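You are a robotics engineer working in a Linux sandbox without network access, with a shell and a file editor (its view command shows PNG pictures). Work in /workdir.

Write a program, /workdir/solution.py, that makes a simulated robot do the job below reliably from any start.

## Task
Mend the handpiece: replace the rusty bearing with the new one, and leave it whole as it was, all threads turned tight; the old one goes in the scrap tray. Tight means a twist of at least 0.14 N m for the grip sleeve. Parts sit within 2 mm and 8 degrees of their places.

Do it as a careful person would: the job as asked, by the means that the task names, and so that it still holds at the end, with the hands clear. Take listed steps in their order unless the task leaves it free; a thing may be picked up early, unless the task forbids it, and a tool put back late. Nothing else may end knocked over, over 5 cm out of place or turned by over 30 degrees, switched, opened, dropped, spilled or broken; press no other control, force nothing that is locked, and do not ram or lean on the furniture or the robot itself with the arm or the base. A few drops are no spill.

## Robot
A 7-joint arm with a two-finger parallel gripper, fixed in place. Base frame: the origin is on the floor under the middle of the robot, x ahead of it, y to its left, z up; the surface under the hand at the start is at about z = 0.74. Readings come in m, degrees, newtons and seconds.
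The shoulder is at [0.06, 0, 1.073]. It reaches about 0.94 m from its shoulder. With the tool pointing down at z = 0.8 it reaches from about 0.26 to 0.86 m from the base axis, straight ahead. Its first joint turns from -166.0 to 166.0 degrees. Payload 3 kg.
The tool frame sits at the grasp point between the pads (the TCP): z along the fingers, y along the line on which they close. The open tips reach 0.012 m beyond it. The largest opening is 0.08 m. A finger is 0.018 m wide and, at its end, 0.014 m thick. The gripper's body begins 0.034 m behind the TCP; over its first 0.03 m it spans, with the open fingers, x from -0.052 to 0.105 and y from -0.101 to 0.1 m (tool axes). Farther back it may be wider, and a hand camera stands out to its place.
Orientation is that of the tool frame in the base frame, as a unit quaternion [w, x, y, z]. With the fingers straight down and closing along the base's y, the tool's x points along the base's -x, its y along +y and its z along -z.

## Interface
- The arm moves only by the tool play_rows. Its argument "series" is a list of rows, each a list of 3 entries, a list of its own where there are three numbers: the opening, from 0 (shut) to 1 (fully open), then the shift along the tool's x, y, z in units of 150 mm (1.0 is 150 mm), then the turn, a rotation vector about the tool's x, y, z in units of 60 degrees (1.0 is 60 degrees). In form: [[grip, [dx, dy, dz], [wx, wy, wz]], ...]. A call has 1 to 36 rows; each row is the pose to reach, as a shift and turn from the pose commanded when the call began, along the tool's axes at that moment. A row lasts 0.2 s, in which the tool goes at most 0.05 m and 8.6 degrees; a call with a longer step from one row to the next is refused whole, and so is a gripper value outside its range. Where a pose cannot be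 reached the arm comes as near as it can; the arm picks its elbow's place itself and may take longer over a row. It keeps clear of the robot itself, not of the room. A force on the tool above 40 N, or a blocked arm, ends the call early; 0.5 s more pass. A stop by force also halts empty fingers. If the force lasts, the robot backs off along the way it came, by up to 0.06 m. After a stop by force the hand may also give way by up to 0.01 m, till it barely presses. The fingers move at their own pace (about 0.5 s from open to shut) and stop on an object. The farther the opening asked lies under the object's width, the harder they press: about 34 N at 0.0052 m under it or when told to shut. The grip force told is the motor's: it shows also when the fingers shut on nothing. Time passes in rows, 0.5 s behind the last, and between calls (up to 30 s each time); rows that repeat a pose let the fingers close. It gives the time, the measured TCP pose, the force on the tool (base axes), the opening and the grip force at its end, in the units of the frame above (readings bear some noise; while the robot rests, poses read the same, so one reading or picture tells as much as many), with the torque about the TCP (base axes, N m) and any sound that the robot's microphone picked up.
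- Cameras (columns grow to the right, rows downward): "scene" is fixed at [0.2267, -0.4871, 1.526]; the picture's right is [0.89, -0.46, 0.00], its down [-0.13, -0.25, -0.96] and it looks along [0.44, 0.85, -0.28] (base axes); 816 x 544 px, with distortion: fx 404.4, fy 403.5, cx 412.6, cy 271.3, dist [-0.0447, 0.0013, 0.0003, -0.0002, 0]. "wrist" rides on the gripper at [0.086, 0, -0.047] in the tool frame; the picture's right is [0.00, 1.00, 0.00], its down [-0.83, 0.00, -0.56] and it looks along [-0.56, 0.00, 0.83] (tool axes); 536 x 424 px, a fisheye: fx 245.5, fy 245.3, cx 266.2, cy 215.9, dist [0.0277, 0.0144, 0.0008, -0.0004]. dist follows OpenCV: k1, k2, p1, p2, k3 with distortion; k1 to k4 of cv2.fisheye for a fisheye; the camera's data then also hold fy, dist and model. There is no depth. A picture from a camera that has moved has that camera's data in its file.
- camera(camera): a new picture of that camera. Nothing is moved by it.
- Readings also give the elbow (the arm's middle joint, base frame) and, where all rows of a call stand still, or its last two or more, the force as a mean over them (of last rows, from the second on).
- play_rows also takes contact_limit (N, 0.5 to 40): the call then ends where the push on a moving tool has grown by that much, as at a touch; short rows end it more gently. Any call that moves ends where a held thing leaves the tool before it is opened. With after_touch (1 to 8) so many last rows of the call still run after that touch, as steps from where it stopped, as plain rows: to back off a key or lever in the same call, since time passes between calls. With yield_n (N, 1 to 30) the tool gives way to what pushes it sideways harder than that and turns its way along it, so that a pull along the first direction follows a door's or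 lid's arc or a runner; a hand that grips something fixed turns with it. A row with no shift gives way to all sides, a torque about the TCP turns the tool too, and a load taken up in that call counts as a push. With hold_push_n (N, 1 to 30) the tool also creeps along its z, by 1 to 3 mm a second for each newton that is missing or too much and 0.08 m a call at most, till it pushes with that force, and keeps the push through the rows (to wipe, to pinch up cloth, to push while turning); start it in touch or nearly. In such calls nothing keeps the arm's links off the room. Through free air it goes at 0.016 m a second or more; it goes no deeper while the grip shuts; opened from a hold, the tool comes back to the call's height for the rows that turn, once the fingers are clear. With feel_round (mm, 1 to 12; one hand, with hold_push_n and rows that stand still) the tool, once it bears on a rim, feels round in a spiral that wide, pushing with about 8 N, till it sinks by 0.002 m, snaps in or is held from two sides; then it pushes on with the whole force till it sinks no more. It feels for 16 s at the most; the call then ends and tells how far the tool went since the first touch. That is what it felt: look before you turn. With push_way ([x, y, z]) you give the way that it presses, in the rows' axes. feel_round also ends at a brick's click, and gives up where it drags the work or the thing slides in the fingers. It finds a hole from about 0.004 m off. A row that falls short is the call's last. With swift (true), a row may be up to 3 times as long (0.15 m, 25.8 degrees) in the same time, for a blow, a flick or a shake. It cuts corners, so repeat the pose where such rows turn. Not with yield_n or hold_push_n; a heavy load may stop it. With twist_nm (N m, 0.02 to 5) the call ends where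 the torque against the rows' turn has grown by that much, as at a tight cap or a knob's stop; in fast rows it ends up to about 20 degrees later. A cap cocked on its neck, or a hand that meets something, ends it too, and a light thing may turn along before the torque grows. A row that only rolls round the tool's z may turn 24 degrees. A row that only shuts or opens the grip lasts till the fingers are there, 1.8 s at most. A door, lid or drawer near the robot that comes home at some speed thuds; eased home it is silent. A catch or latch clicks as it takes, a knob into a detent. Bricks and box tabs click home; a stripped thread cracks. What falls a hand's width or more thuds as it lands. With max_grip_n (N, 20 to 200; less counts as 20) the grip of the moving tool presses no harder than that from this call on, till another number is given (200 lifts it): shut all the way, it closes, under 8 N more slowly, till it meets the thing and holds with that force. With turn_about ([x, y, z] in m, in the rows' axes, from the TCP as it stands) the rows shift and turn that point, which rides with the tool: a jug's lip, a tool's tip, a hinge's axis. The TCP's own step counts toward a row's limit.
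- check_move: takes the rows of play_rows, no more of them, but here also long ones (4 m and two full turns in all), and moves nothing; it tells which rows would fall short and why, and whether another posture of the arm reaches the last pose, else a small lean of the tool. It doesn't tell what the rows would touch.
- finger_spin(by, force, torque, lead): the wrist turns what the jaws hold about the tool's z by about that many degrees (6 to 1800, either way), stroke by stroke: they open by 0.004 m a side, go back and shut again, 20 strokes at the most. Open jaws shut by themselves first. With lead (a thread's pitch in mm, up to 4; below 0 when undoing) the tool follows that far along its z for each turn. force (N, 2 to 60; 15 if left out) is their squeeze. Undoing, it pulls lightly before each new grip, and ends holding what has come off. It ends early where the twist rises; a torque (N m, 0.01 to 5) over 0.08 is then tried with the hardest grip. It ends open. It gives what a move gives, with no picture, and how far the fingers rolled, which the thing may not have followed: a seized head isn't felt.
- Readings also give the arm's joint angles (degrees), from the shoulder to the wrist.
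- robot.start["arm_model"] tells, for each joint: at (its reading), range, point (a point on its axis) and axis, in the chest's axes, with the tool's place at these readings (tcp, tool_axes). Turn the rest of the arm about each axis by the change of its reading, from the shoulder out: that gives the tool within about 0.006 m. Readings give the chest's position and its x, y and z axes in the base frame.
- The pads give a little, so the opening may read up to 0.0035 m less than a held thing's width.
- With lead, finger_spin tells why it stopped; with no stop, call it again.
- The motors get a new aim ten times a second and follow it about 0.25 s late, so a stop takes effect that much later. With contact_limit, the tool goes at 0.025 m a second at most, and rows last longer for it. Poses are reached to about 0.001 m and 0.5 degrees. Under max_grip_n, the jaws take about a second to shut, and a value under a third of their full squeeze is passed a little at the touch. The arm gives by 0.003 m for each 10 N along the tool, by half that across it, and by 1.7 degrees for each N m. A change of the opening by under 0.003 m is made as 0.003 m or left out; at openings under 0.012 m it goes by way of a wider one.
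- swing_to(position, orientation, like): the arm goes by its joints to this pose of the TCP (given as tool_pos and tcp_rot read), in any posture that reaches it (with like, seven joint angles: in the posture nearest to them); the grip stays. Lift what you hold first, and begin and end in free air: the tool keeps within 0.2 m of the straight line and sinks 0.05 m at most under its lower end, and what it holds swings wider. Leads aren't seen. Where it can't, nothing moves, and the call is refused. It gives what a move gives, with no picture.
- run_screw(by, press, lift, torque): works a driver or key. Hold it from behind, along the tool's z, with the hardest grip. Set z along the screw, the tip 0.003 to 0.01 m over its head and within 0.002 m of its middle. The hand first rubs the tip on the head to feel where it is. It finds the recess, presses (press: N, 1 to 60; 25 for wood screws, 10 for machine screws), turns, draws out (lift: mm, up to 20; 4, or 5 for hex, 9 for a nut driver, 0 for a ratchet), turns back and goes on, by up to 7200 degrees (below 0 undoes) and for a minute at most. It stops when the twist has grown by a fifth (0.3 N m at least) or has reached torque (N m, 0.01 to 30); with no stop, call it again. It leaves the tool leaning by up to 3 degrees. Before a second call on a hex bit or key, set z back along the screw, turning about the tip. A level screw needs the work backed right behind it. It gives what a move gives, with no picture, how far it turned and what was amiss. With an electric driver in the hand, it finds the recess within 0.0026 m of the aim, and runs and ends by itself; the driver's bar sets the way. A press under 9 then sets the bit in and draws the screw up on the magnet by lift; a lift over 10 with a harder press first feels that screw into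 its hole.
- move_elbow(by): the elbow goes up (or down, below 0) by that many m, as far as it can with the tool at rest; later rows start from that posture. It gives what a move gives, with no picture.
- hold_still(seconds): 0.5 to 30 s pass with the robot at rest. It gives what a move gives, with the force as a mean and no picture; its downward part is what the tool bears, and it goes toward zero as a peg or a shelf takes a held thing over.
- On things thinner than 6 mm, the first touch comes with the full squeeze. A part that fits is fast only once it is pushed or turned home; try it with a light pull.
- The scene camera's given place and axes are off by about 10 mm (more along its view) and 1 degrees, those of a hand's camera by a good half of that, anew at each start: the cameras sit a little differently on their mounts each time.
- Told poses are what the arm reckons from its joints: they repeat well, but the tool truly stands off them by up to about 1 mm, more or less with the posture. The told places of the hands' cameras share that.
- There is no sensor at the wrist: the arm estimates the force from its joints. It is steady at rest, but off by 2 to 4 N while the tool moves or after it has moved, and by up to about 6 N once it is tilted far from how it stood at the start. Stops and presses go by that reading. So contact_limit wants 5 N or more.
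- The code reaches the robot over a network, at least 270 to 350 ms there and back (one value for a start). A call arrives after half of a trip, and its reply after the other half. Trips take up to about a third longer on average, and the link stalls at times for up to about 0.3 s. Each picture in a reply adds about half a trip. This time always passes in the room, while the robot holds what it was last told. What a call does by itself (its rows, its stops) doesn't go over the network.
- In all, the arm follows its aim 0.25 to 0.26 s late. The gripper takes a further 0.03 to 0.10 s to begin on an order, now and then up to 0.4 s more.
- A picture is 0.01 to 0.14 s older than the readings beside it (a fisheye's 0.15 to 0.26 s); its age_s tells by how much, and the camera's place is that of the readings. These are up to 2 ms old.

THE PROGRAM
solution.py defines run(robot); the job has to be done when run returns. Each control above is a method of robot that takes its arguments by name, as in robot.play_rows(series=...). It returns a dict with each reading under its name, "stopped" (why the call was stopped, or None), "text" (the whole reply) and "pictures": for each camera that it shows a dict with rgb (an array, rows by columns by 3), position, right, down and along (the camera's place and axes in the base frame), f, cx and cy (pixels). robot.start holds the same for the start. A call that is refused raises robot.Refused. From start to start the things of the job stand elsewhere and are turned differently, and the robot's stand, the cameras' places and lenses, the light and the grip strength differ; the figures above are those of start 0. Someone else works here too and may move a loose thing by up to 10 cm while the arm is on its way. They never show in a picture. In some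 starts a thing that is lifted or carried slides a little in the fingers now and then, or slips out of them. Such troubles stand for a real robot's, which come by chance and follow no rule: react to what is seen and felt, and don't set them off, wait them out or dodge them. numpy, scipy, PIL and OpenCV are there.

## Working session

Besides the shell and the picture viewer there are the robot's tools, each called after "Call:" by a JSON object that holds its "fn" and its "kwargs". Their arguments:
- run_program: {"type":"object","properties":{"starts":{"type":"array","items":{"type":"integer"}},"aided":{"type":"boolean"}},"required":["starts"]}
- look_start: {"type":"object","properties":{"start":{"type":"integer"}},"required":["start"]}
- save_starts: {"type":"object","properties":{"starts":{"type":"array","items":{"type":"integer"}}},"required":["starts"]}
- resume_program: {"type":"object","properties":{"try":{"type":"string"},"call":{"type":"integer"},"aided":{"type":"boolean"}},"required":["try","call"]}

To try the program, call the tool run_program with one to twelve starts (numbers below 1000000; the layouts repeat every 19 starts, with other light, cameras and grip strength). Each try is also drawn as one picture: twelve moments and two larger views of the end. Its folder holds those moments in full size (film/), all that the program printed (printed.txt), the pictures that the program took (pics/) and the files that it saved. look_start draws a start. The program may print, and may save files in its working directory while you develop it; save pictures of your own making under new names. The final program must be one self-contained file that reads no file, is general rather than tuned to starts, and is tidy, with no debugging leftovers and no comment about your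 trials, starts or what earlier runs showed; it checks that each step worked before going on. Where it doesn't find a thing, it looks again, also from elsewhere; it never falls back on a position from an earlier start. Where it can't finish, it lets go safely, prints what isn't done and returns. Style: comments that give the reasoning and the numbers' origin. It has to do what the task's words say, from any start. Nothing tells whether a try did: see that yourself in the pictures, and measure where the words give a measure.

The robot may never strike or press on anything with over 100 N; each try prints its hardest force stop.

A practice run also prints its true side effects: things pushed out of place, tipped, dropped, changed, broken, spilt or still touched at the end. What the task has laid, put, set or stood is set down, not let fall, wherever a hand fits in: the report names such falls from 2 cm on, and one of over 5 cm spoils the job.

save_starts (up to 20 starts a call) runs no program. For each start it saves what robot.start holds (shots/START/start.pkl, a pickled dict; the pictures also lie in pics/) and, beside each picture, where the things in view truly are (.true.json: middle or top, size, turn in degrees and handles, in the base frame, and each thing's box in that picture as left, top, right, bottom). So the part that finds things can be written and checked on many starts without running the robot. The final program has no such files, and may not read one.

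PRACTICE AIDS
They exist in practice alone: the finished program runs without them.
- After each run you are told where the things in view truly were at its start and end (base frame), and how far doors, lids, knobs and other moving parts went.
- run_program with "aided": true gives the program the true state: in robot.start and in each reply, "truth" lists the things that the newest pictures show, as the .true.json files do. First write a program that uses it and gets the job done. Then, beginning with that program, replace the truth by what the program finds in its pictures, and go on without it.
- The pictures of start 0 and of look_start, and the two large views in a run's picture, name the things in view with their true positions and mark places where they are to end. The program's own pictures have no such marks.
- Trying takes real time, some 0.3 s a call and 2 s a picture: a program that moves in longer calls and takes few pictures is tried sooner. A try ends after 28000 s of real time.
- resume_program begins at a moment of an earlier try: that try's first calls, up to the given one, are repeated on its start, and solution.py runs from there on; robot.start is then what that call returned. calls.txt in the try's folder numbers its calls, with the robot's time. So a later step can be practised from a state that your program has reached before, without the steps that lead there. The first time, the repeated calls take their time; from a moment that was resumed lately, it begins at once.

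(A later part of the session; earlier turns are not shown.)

View /tmp/s.png

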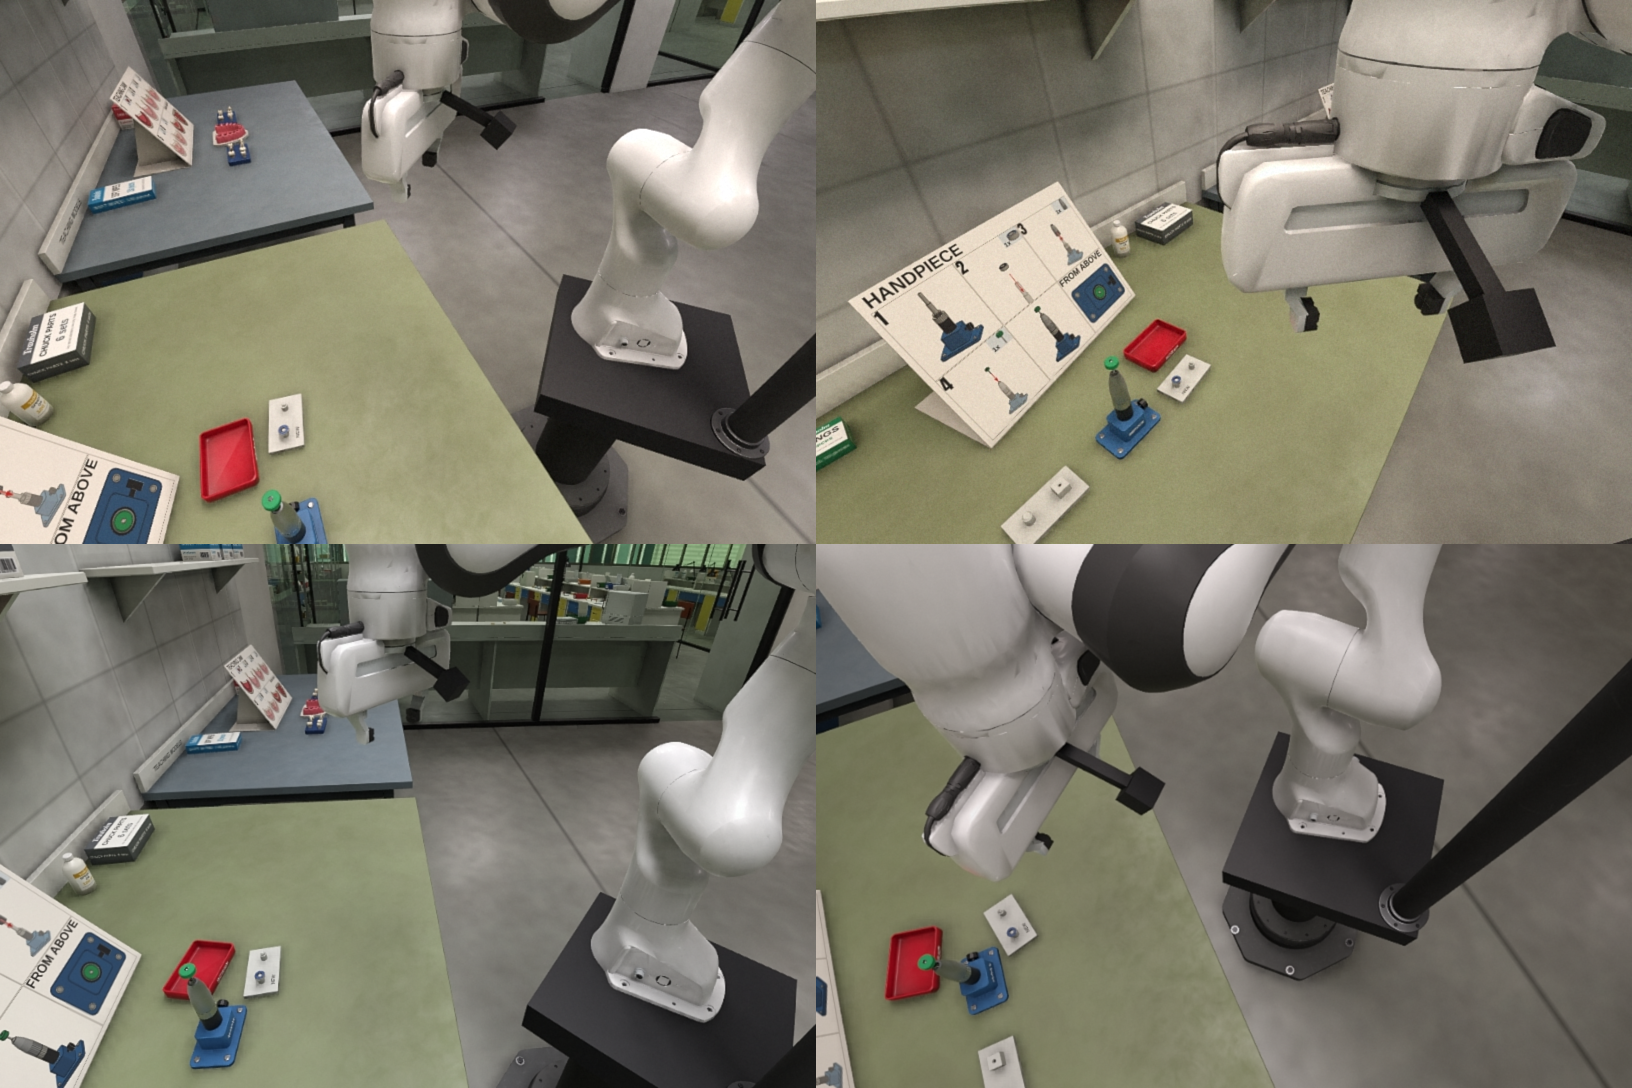

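View /tmp/w1.png

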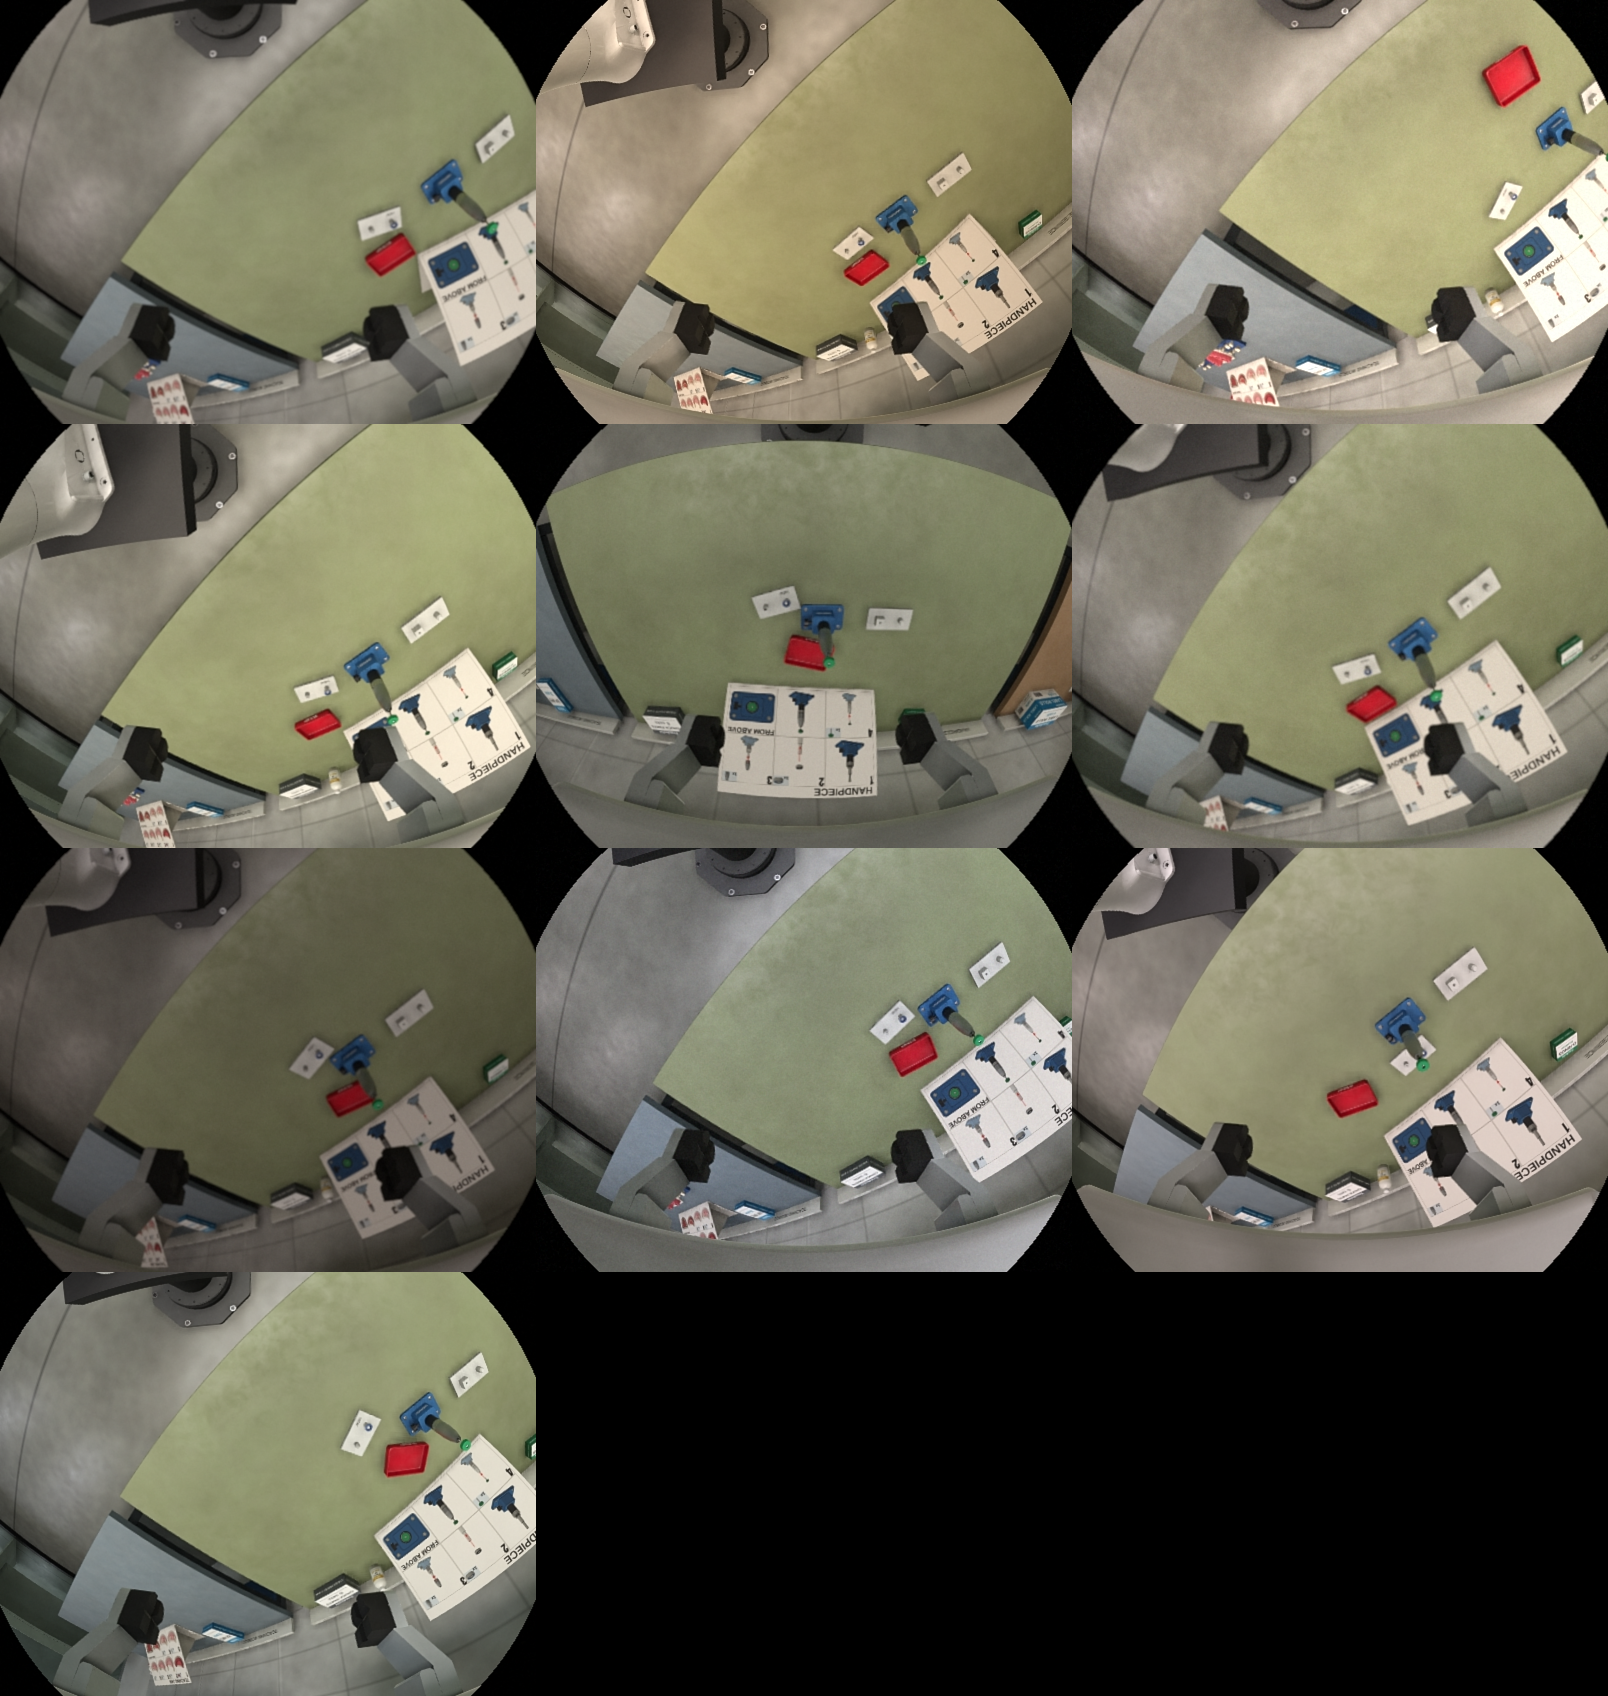

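```bash
mkdir -p /workdir/dev; cd /workdir; cat > dev/lib0.py <<'EOF'
import numpy as np, cv2, pickle, time
from scipy.spatial.transform import Rotation as Rot

def qrot(q): return Rot.from_quat([q[1],q[2],q[3],q[0]]).as_matrix()
def rquat(R):
    x,y,z,w=Rot.from_matrix(R).as_quat(); return [float(w),float(x),float(y),float(z)]
def down(yaw, pitch=0.0):
    c,s=np.cos(np.radians(yaw)),np.sin(np.radians(yaw))
    R=np.array([[-c,-s,0],[-s,c,0],[0,0,-1.0]])
    return R@Rot.from_euler('y',pitch,degrees=True).as_matrix()

class Arm:
    def __init__(s,robot):
        s.r=robot; s.last=robot.start; s.grip=min(1.0,robot.start['width']/0.08); s.sync(); s.n=0; s.log=[]
    def sync(s):
        s.p=np.array(s.last['tool_pos'],float); s.R=qrot(s.last['tcp_rot'])
    @property
    def pos(s): return np.array(s.last['tool_pos'],float)
    def show(s,tag):
        l=s.last
        print(tag,'t',l['t'],'pos',l['tool_pos'],'cmd',np.round(s.p,4),'q',l['tcp_rot'],'F',l['ft_force'],'T',l['ft_torque'],'w',l['width'],'gf',l['gripper_force'],'J',l['joint angles'],'stop',l['stopped'],list(l.get('pictures',{}).keys()))
    def rows(s,poses,**kw):
        ser=[]
        for g,p,R in poses:
            ser.append([float(g),[float(v) for v in s.R.T@(p-s.p)/0.15],[float(v) for v in Rot.from_matrix(s.R.T@R).as_rotvec()*180/np.pi/60]])
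        s.last=s.r.play_rows(series=ser,**kw)
        s.grip=poses[-1][0]
        if s.last['stopped']: s.sync()
        else: s.p,s.R=np.array(poses[-1][1]),poses[-1][2]
        return s.last
    def go(s,p=None,R=None,grip=None,step=0.04,turn=8.0,hold=1,**kw):
        p=s.p if p is None else np.array(p,float); R=s.R if R is None else R; g=s.grip if grip is None else grip
        rv=Rot.from_matrix(s.R.T@R).as_rotvec()
        n=int(max(1,np.ceil(np.linalg.norm(p-s.p)/step),np.ceil(np.degrees(np.linalg.norm(rv))/turn)))
        poses=[(g,s.p+(p-s.p)*k/n,s.R@Rot.from_rotvec(rv*k/n).as_matrix()) for k in range(1,n+1)]
        poses+=[poses[-1]]*hold
        while poses:
            s.rows(poses[:20],**kw); poses=poses[20:]
            if s.last['stopped']: break
        return s.last
    def snap(s,tag,cam='wrist'):
        r=s.r.camera(camera=cam)
        pic=r['pictures'][cam]
        pickle.dump(dict(pic=pic,reading={k:v for k,v in s.last.items() if k!='pictures'},truth=r.get('truth')),open(f'{tag}.pkl','wb'))
        return pic
def truth(r,name):
    t=r['truth']
    if isinstance(t,dict): t=t.get('things',t)
    for x in t:
        if x['name']==name: return x
EOF
cat > dev/e1.py <<'EOF'
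def run(robot):
    print(robot.start.get('truth'))
    a=Arm(robot)
    H=np.array(truth(robot.start,'grip sleeve')['centre']); yaw=truth(robot.start,'grip sleeve')['yaw']+90
    u=np.array([np.cos(np.radians(yaw)),np.sin(np.radians(yaw)),0]); v=np.array([-u[1],u[0],0]); Z=np.array([0,0,1.])
    H[2]=0
    a.go(H+1.05*Z,down(yaw)); a.show('over'); print(a.last['text']); print(a.last.keys())
    a.snap('a0')
    a.go(H+0.95*Z); a.show('near'); a.snap('a1')
    # card
    for k,dv in enumerate((0.1,0.0,-0.1)):
        a.go(H+1.0*Z+0.12*u+dv*v,down(yaw,-15)); a.show('card'); a.snap(f'card{k}')
    a.go(H+1.0*Z-0.05*u,down(yaw))
    a.go(H+0.86*Z-0.05*u,down(yaw,0)); a.show('side'); a.snap('side0')
    a.go(H+0.98*Z-0.05*u)
    B=np.array(truth(robot.start,'parts board')['centre']); B[2]=0
    a.go(B+0.98*Z); a.go(B+0.81*Z); a.show('board'); a.snap('board')
    a.go(B+0.98*Z)
    B=np.array(truth(robot.start,'new bearing')['centre']); B[2]=0
    a.go(B+0.98*Z); a.go(B+0.81*Z); a.show('holder'); a.snap('holder')
    a.go(B+0.98*Z)
EOF
cat dev/lib0.py dev/e1.py > solution.py
```

```text
(no output)
```

Call:
{"fn": "run_program", "kwargs": {"starts": [0], "aided": true}}

```text
start 0: the program ran to its end; ended at 32 s after 22 calls; force stops 0; side effects: none; picture: runs/002_start0/film.png
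truly, at the start (base frame, m): new bearing middle [0.417, 0.454, 0.765], turned -42.0 degrees; grip sleeve middle [0.359, 0.571, 0.853], turned -45.0 degrees; rubber polisher middle [0.359, 0.571, 0.892], turned -45.0 degrees; scrap tray top [0.52, 0.527, 0.744], turned -49.0 degrees; parts board middle [0.246, 0.684, 0.754], turned -45.0 degrees; bearing holder middle [0.435, 0.438, 0.753], turned -42.0 degrees
truly, at the end (base frame, m): new bearing middle [0.417, 0.454, 0.765], turned -42.0 degrees; grip sleeve middle [0.359, 0.571, 0.853], turned -45.0 degrees; rubber polisher middle [0.359, 0.571, 0.891], turned -45.0 degrees; scrap tray top [0.52, 0.527, 0.744], turned -49.0 degrees; bearing holder middle [0.435, 0.438, 0.753], turned -42.0 degrees; scrap tray middle [0.52, 0.527, 0.751], turned -49.0 degrees; leaflet middle [0.539, 0.733, 0.873], turned -45.0 degrees; parts board middle [0.246, 0.684, 0.754], turned -45.0 degrees
68]}, {'name': 'bearing holder', 'centre': [0.435, 0.438, 0.753], 'size': [0.096, 0.056, 0.027], 'yaw': -42.0, 'tilt': 0, 'foot_top_z': [0.74, 0.767]}]
over t 2.1 pos [0.3586, 0.5712, 1.0496] cmd [0.359 0.571 1.05 ] q [-0.002, -0.383, 0.924, 0.0] F [-0.5, 0.9, 1.9] T [0.06, -0.11, 0.01] w 0.0802 gf 0.1 J [63.6, 17.8, -1.4, 97.8, 0.6, 64.6, 17.0] stop None []
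t: 2.1
tool_pos: [0.3586, 0.5712, 1.0496]
tcp_rot: [-0.002, -0.383, 0.924, 0.0]
ft_force: [-0.5, 0.9, 1.9]
ft_torque: [0.06, -0.11, 0.01]
width: 0.0802
gripper_force: 0.1
joint angles: [63.6, 17.8, -1.4, 97.8, 0.6, 64.6, 17.0]
elbow: [0.14, 0.1559, 1.3489]
joints allow a turn about the tool's z of: [100.0, -230.0]
chest position: [0.0003, 0.0001, 1.073]
chest axes: [[1.0, 0.0, 0.0], [0.0, 1.0, 0.0], [0.0, 0.0, 1.0]]
dict_keys(['stopped', 'text', 't', 'tool_pos', 'tcp_rot', 'ft_force', 'ft_torque', 'width', 'gripper_force', 'joint angles', 'elbow', "joints allow a turn about the tool's z of", 'chest position', 'chest axes', 'truth', 'pictures'])
near t 4.4 pos [0.359, 0.5713, 0.9498] cmd [0.359 0.571 0.95 ] q [-0.002, -0.382, 0.924, 0.0] F [0.9, -0.8, 1.1] T [0.21, -0.03, -0.07] w 0.0802 gf 0.1 J [62.8, 24.0, -0.5, 104.0, 0.4, 52.2, 17.2] stop None []
card t 7.0 pos [0.3724, 0.7262, 1.0001] cmd [0.3731 0.7266 1.    ] q [0.121, -0.378, 0.917, 0.048] F [-0.6, -3.2, 1.3] T [0.3, -0.3, 0.21] w 0.0802 gf 0.1 J [69.9, 41.4, -3.1, 71.9, -4.8, 53.1, 25.4] stop None []
card t 9.2 pos [0.4438, 0.6559, 1.0002] cmd [0.4439 0.6559 1.    ] q [0.121, -0.378, 0.916, 0.049] F [-0.9, 0.5, 1.5] T [0.05, -0.04, -0.06] w 0.0802 gf 0.0 J [62.7, 34.3, -3.0, 84.0, -3.2, 47.4, 17.4] stop None []
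card t 11.4 pos [0.5149, 0.5845, 1.0006] cmd [0.5146 0.5851 1.    ] q [0.121, -0.379, 0.916, 0.05] F [0.0, 0.1, 2.8] T [0.1, 0.18, 0.09] w 0.0802 gf 0.0 J [54.8, 30.4, -2.8, 90.6, -0.7, 44.2, 8.0] stop None []
side t 15.8 pos [0.3241, 0.5362, 0.8635] cmd [0.3236 0.5356 0.86  ] q [0.006, -0.381, 0.925, 0.003] F [-1.2, -1.6, 8.2] T [0.27, -0.46, -0.11] w 0.0802 gf 0.1 J [64.2, 25.1, -0.4, 117.5, -0.2, 36.7, 19.2] stop None []
board t 22.0 pos [0.2457, 0.6842, 0.8104] cmd [0.246 0.684 0.81 ] q [0.0, -0.382, 0.924, -0.001] F [0.9, -0.3, 1.7] T [0.0, 0.04, -0.01] w 0.0802 gf 0.0 J [72.4, 47.5, 2.9, 86.8, -3.1, 45.9, 31.7] stop None []
holder t 29.2 pos [0.4172, 0.454, 0.81] cmd [0.417 0.454 0.81 ] q [0.0, -0.381, 0.925, -0.001] F [-0.6, 0.2, 1.4] T [0.06, -0.06, -0.01] w 0.0802 gf 0.1 J [55.4, 29.3, -3.4, 120.7, 3.2, 30.1, 4.9] stop None []
```

```bash
cd /workdir; ls runs/002_start0 runs/002_start0/pics; cat runs/002_start0/calls.txt | cut -c1-200 | head -30; cat > dev/mont.py <<'EOF'
import sys,pickle,cv2,numpy as np
def load(f):
    if f.endswith('.pkl'): return pickle.load(open(f,'rb'))['pic']['rgb'][:,:,::-1]
    return cv2.imread(f)
def mont(ims,cols,out,sc=1):
    ims=[cv2.resize(np.ascontiguousarray(i),None,fx=sc,fy=sc,interpolation=cv2.INTER_CUBIC) for i in ims]
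    while len(ims)%cols: ims.append(ims[0]*0)
    cv2.imwrite(out,np.vstack([np.hstack(ims[i:i+cols]) for i in range(0,len(ims),cols)]))
if __name__=='__main__':
    out,cols,sc,rot=sys.argv[1],int(sys.argv[2]),float(sys.argv[3]),int(sys.argv[4])
    ims=[load(f) for f in sys.argv[5:]]
    if rot: ims=[i[::-1,::-1] for i in ims]
    mont(ims,cols,out,sc)
EOF
cd runs/002_start0; python3 /workdir/dev/mont.py /tmp/m.png 2 1.7 1 card0.pkl card1.pkl card2.pkl a0.pkl;  python3 /workdir/dev/mont.py /tmp/m2.png 2 1.7 1 a1.pkl side0.pkl board.pkl holder.pkl
```

```text
runs/002_start0:
a0.pkl
a1.pkl
board.pkl
calls.txt
card0.pkl
card1.pkl
card2.pkl
film
film.png
holder.pkl
pics
printed.txt
side0.pkl
solution.py

runs/002_start0/pics:
000_scene.json
000_scene.png
000_wrist.json
000_wrist.png
002_wrist.json
002_wrist.png
004_wrist.json
004_wrist.png
007_wrist.json
007_wrist.png
009_wrist.json
009_wrist.png
011_wrist.json
011_wrist.png
015_wrist.json
015_wrist.png
020_wrist.json
020_wrist.png
025_wrist.json
025_wrist.png
1 2.1 s play_rows
2 2.6 s camera
3 4.4 s play_rows
4 4.7 s camera
5 7.0 s play_rows
6 7.3 s camera
7 9.2 s play_rows
8 9.6 s camera
9 11.4 s play_rows
10 11.7 s camera
11 13.9 s play_rows
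12 15.8 s play_rows
13 16.1 s camera
14 17.9 s play_rows
15 20.0 s play_rows
16 22.0 s play_rows
17 22.3 s camera
18 24.6 s play_rows
19 27.2 s play_rows
20 29.2 s play_rows
21 29.6 s camera
22 31.8 s play_rows
```

View /tmp/m.png

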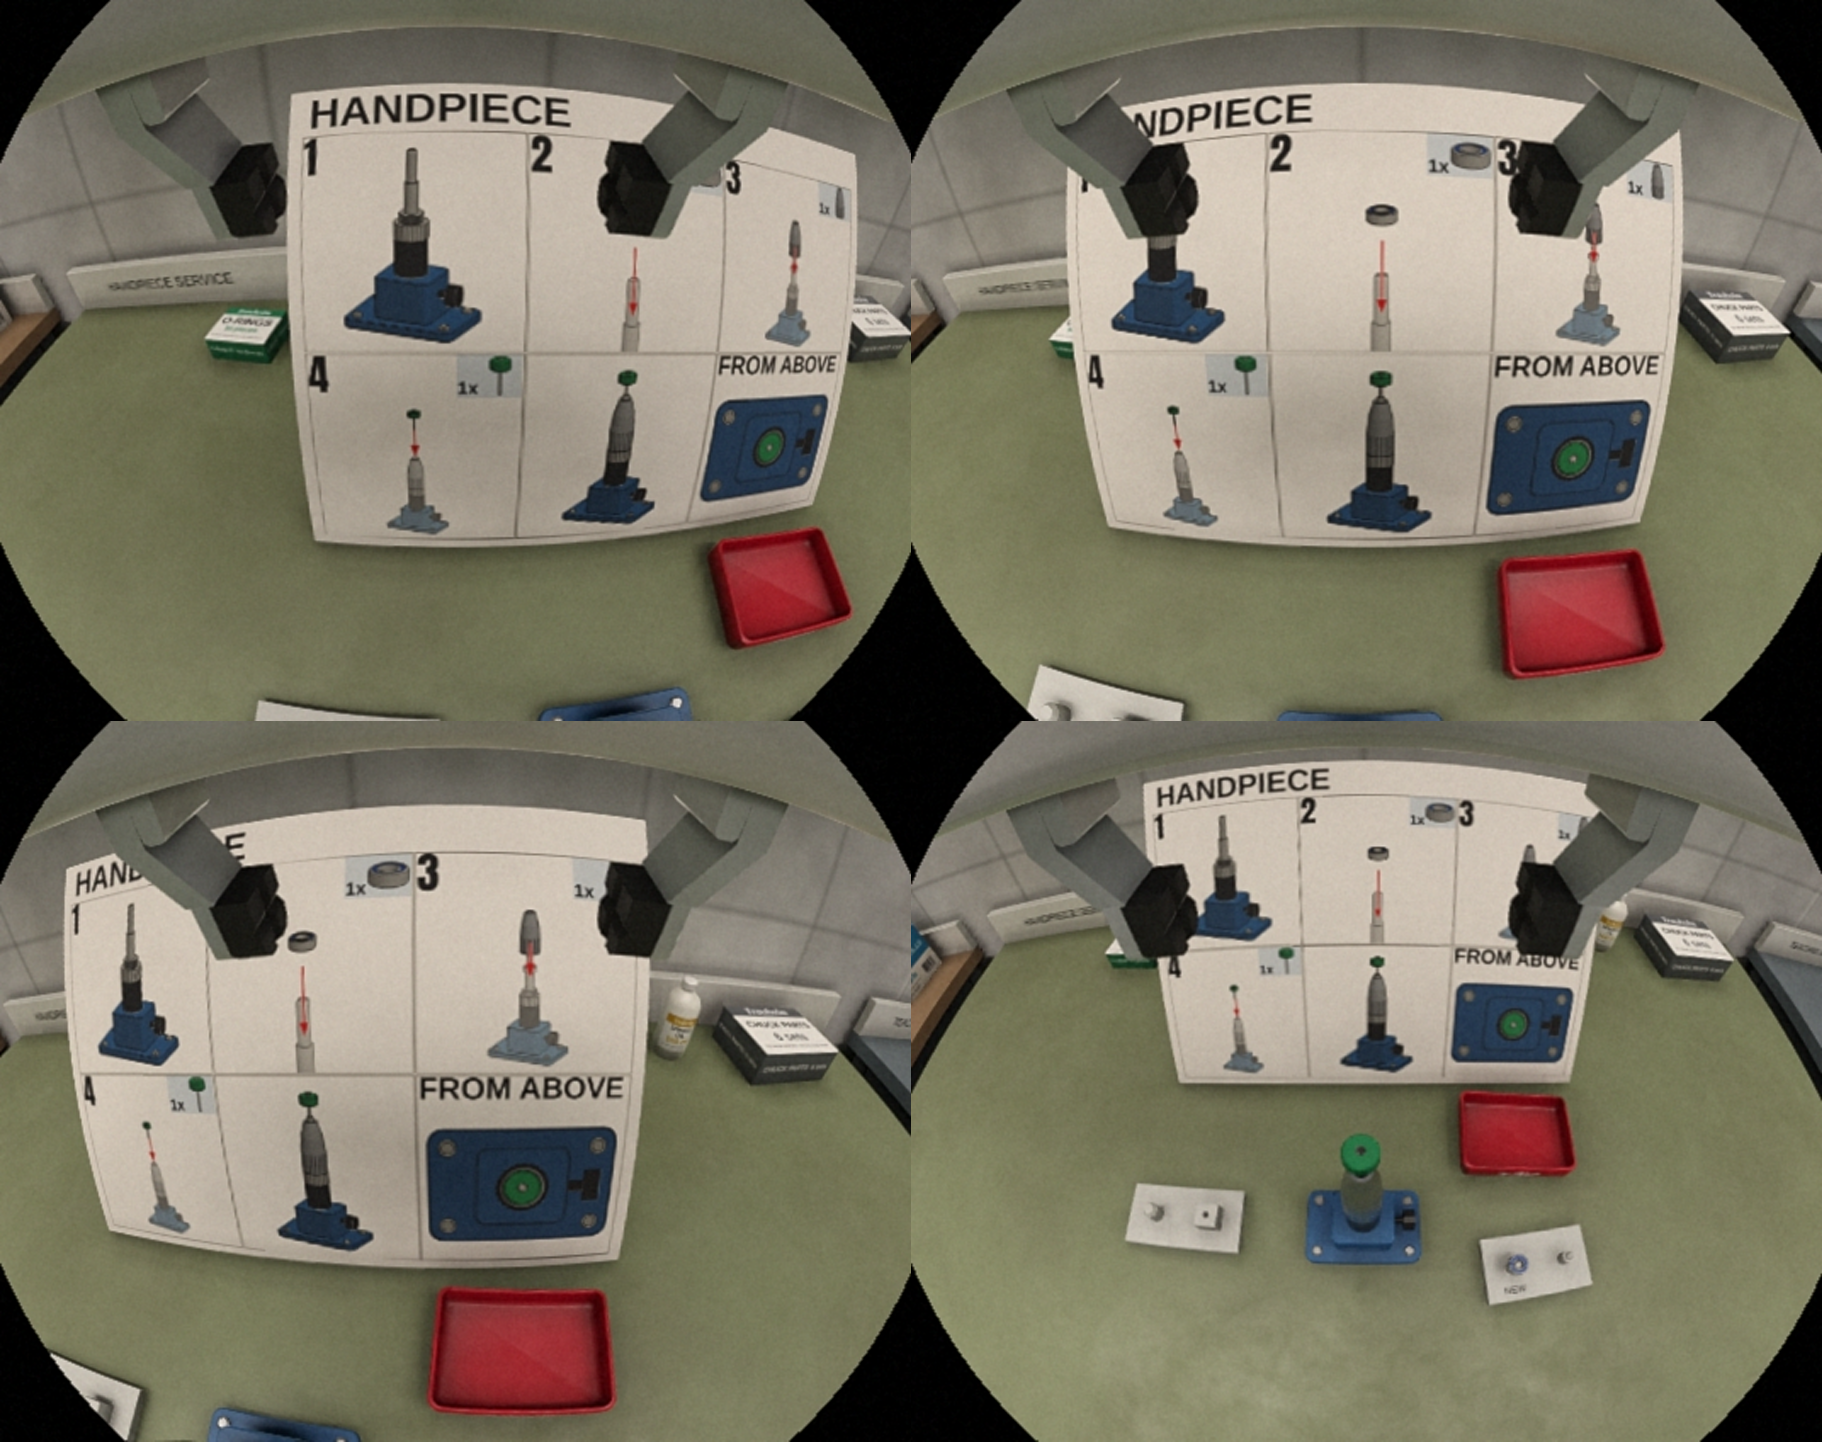

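View /tmp/m2.png

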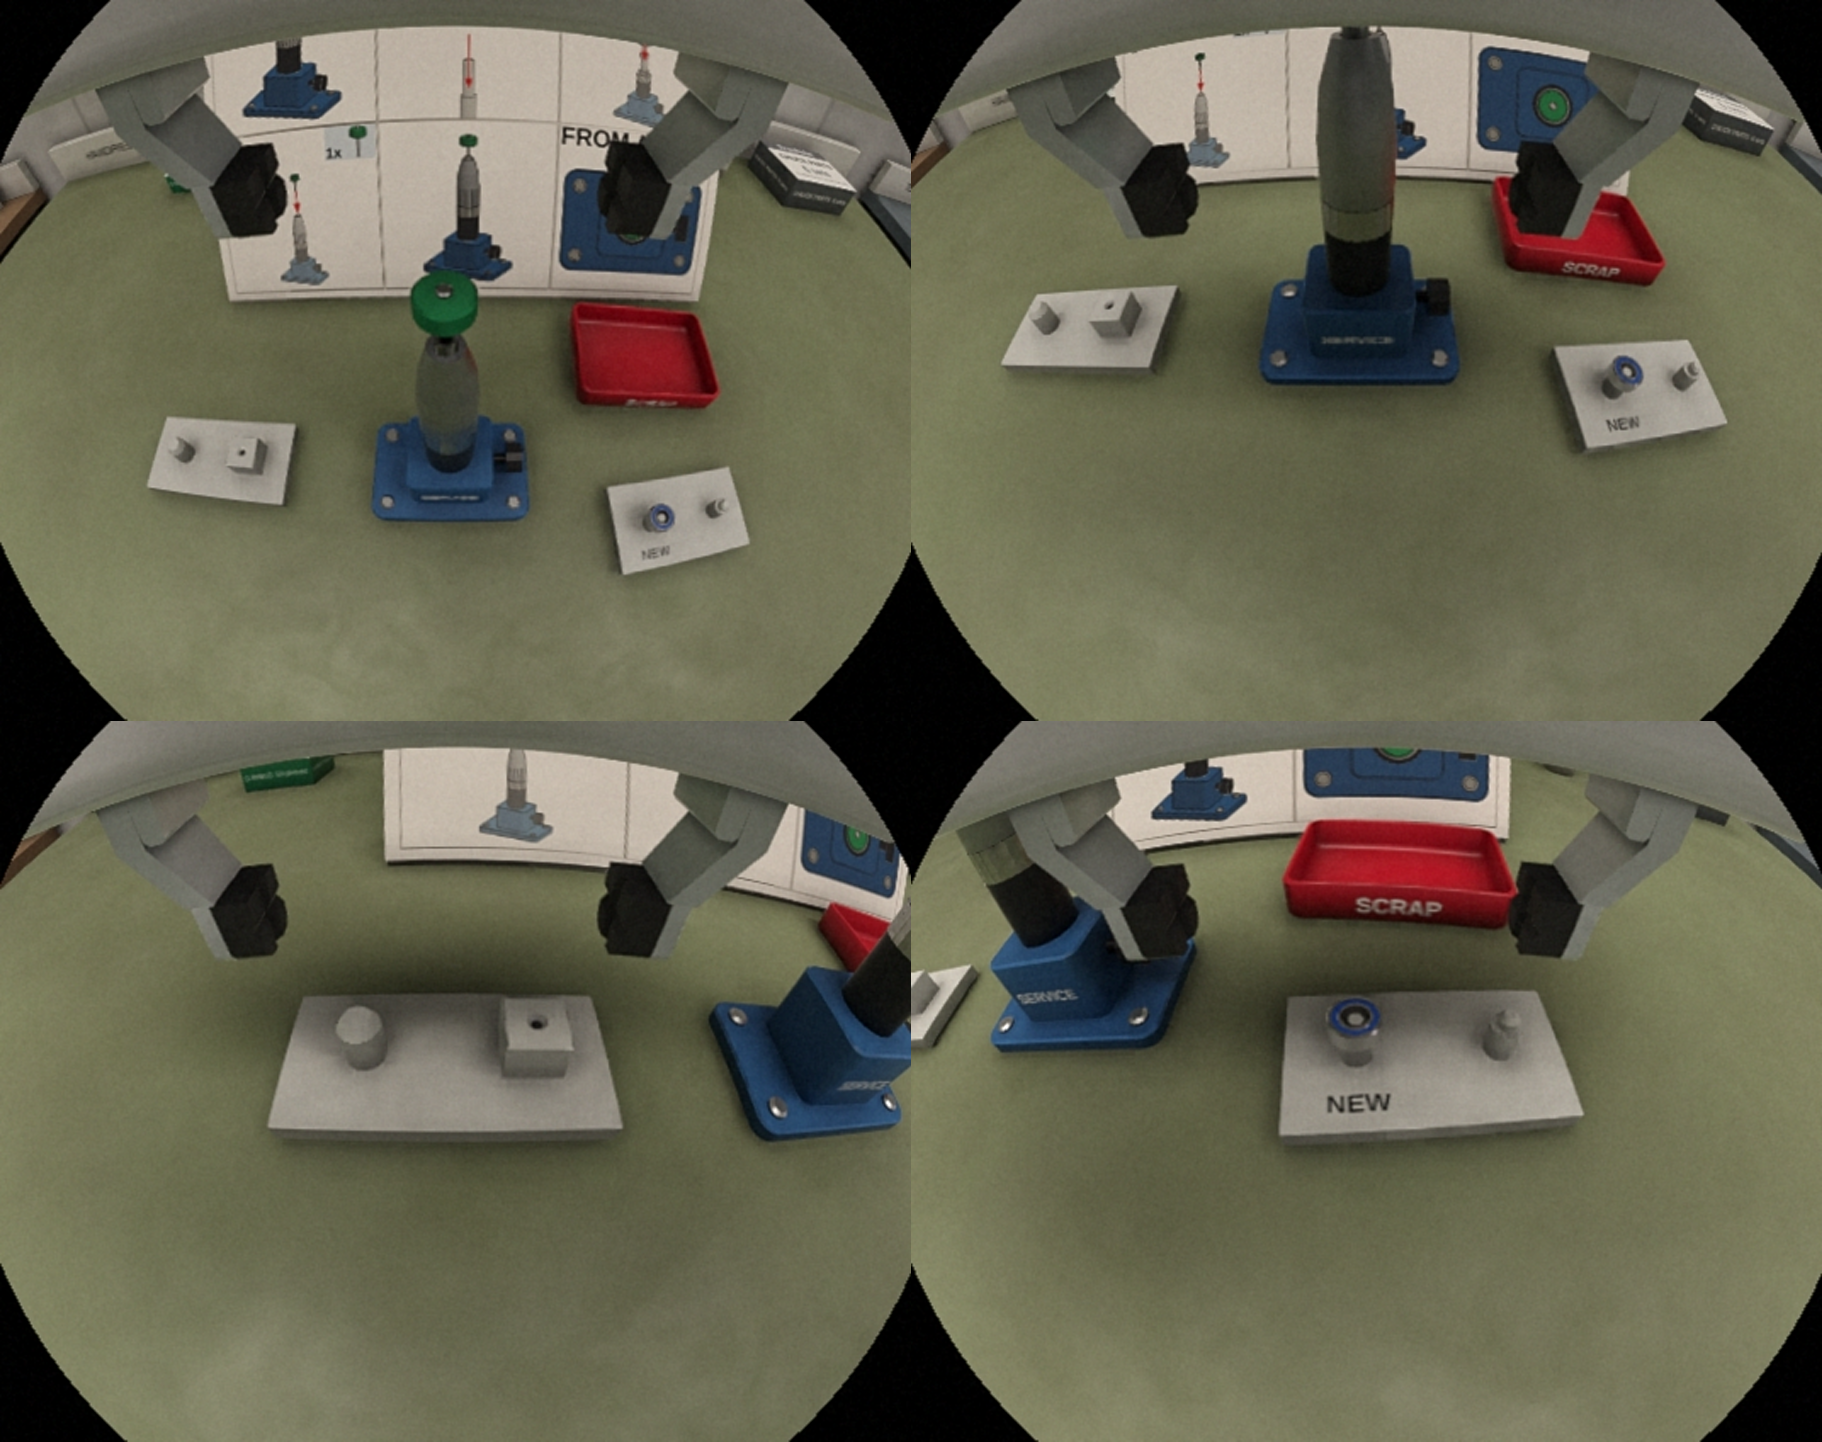

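```bash
cd /workdir; cat > dev/crop.py <<'EOF'
import sys,cv2,numpy as np
sys.path.insert(0,'/workdir/dev')
from mont import load
def crop(f,x0,y0,x1,y1,sc,gain=1.0,grid=True):
    im=np.ascontiguousarray(load(f)) if isinstance(f,str) else f
    c=np.clip(im[y0:y1,x0:x1].astype(float)*gain,0,255).astype(np.uint8)
    c=cv2.resize(c,None,fx=sc,fy=sc,interpolation=cv2.INTER_CUBIC)
    if grid:
        for x in range((x0+9)//10*10,x1,10):
            X=int((x-x0+.5)*sc); cv2.line(c,(X,0),(X,8),(0,255,255),1)
            if x%20==0: cv2.putText(c,str(x),(X-12,20),0,0.4,(0,255,255),1)
        for y in range((y0+9)//10*10,y1,10):
            Y=int((y-y0+.5)*sc); cv2.line(c,(0,Y),(8,Y),(0,255,255),1); cv2.putText(c,str(y),(10,Y+4),0,0.4,(0,255,255),1)
    return c
if __name__=='__main__':
    out=sys.argv[1]; x0,y0,x1,y1,sc=map(int,sys.argv[2:7]); gain=float(sys.argv[7]); cols=int(sys.argv[8])
    ims=[crop(f,x0,y0,x1,y1,sc,gain) for f in sys.argv[9:]]
    while len(ims)%cols: ims.append(ims[0]*0)
    cv2.imwrite(out,np.vstack([np.hstack(ims[i:i+cols]) for i in range(0,len(ims),cols)]))
EOF
cd runs/002_start0; python3 /workdir/dev/crop.py /tmp/m.png 130 165 400 345 5 1.4 1 board.pkl holder.pkl
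```

```text
(no output)
```

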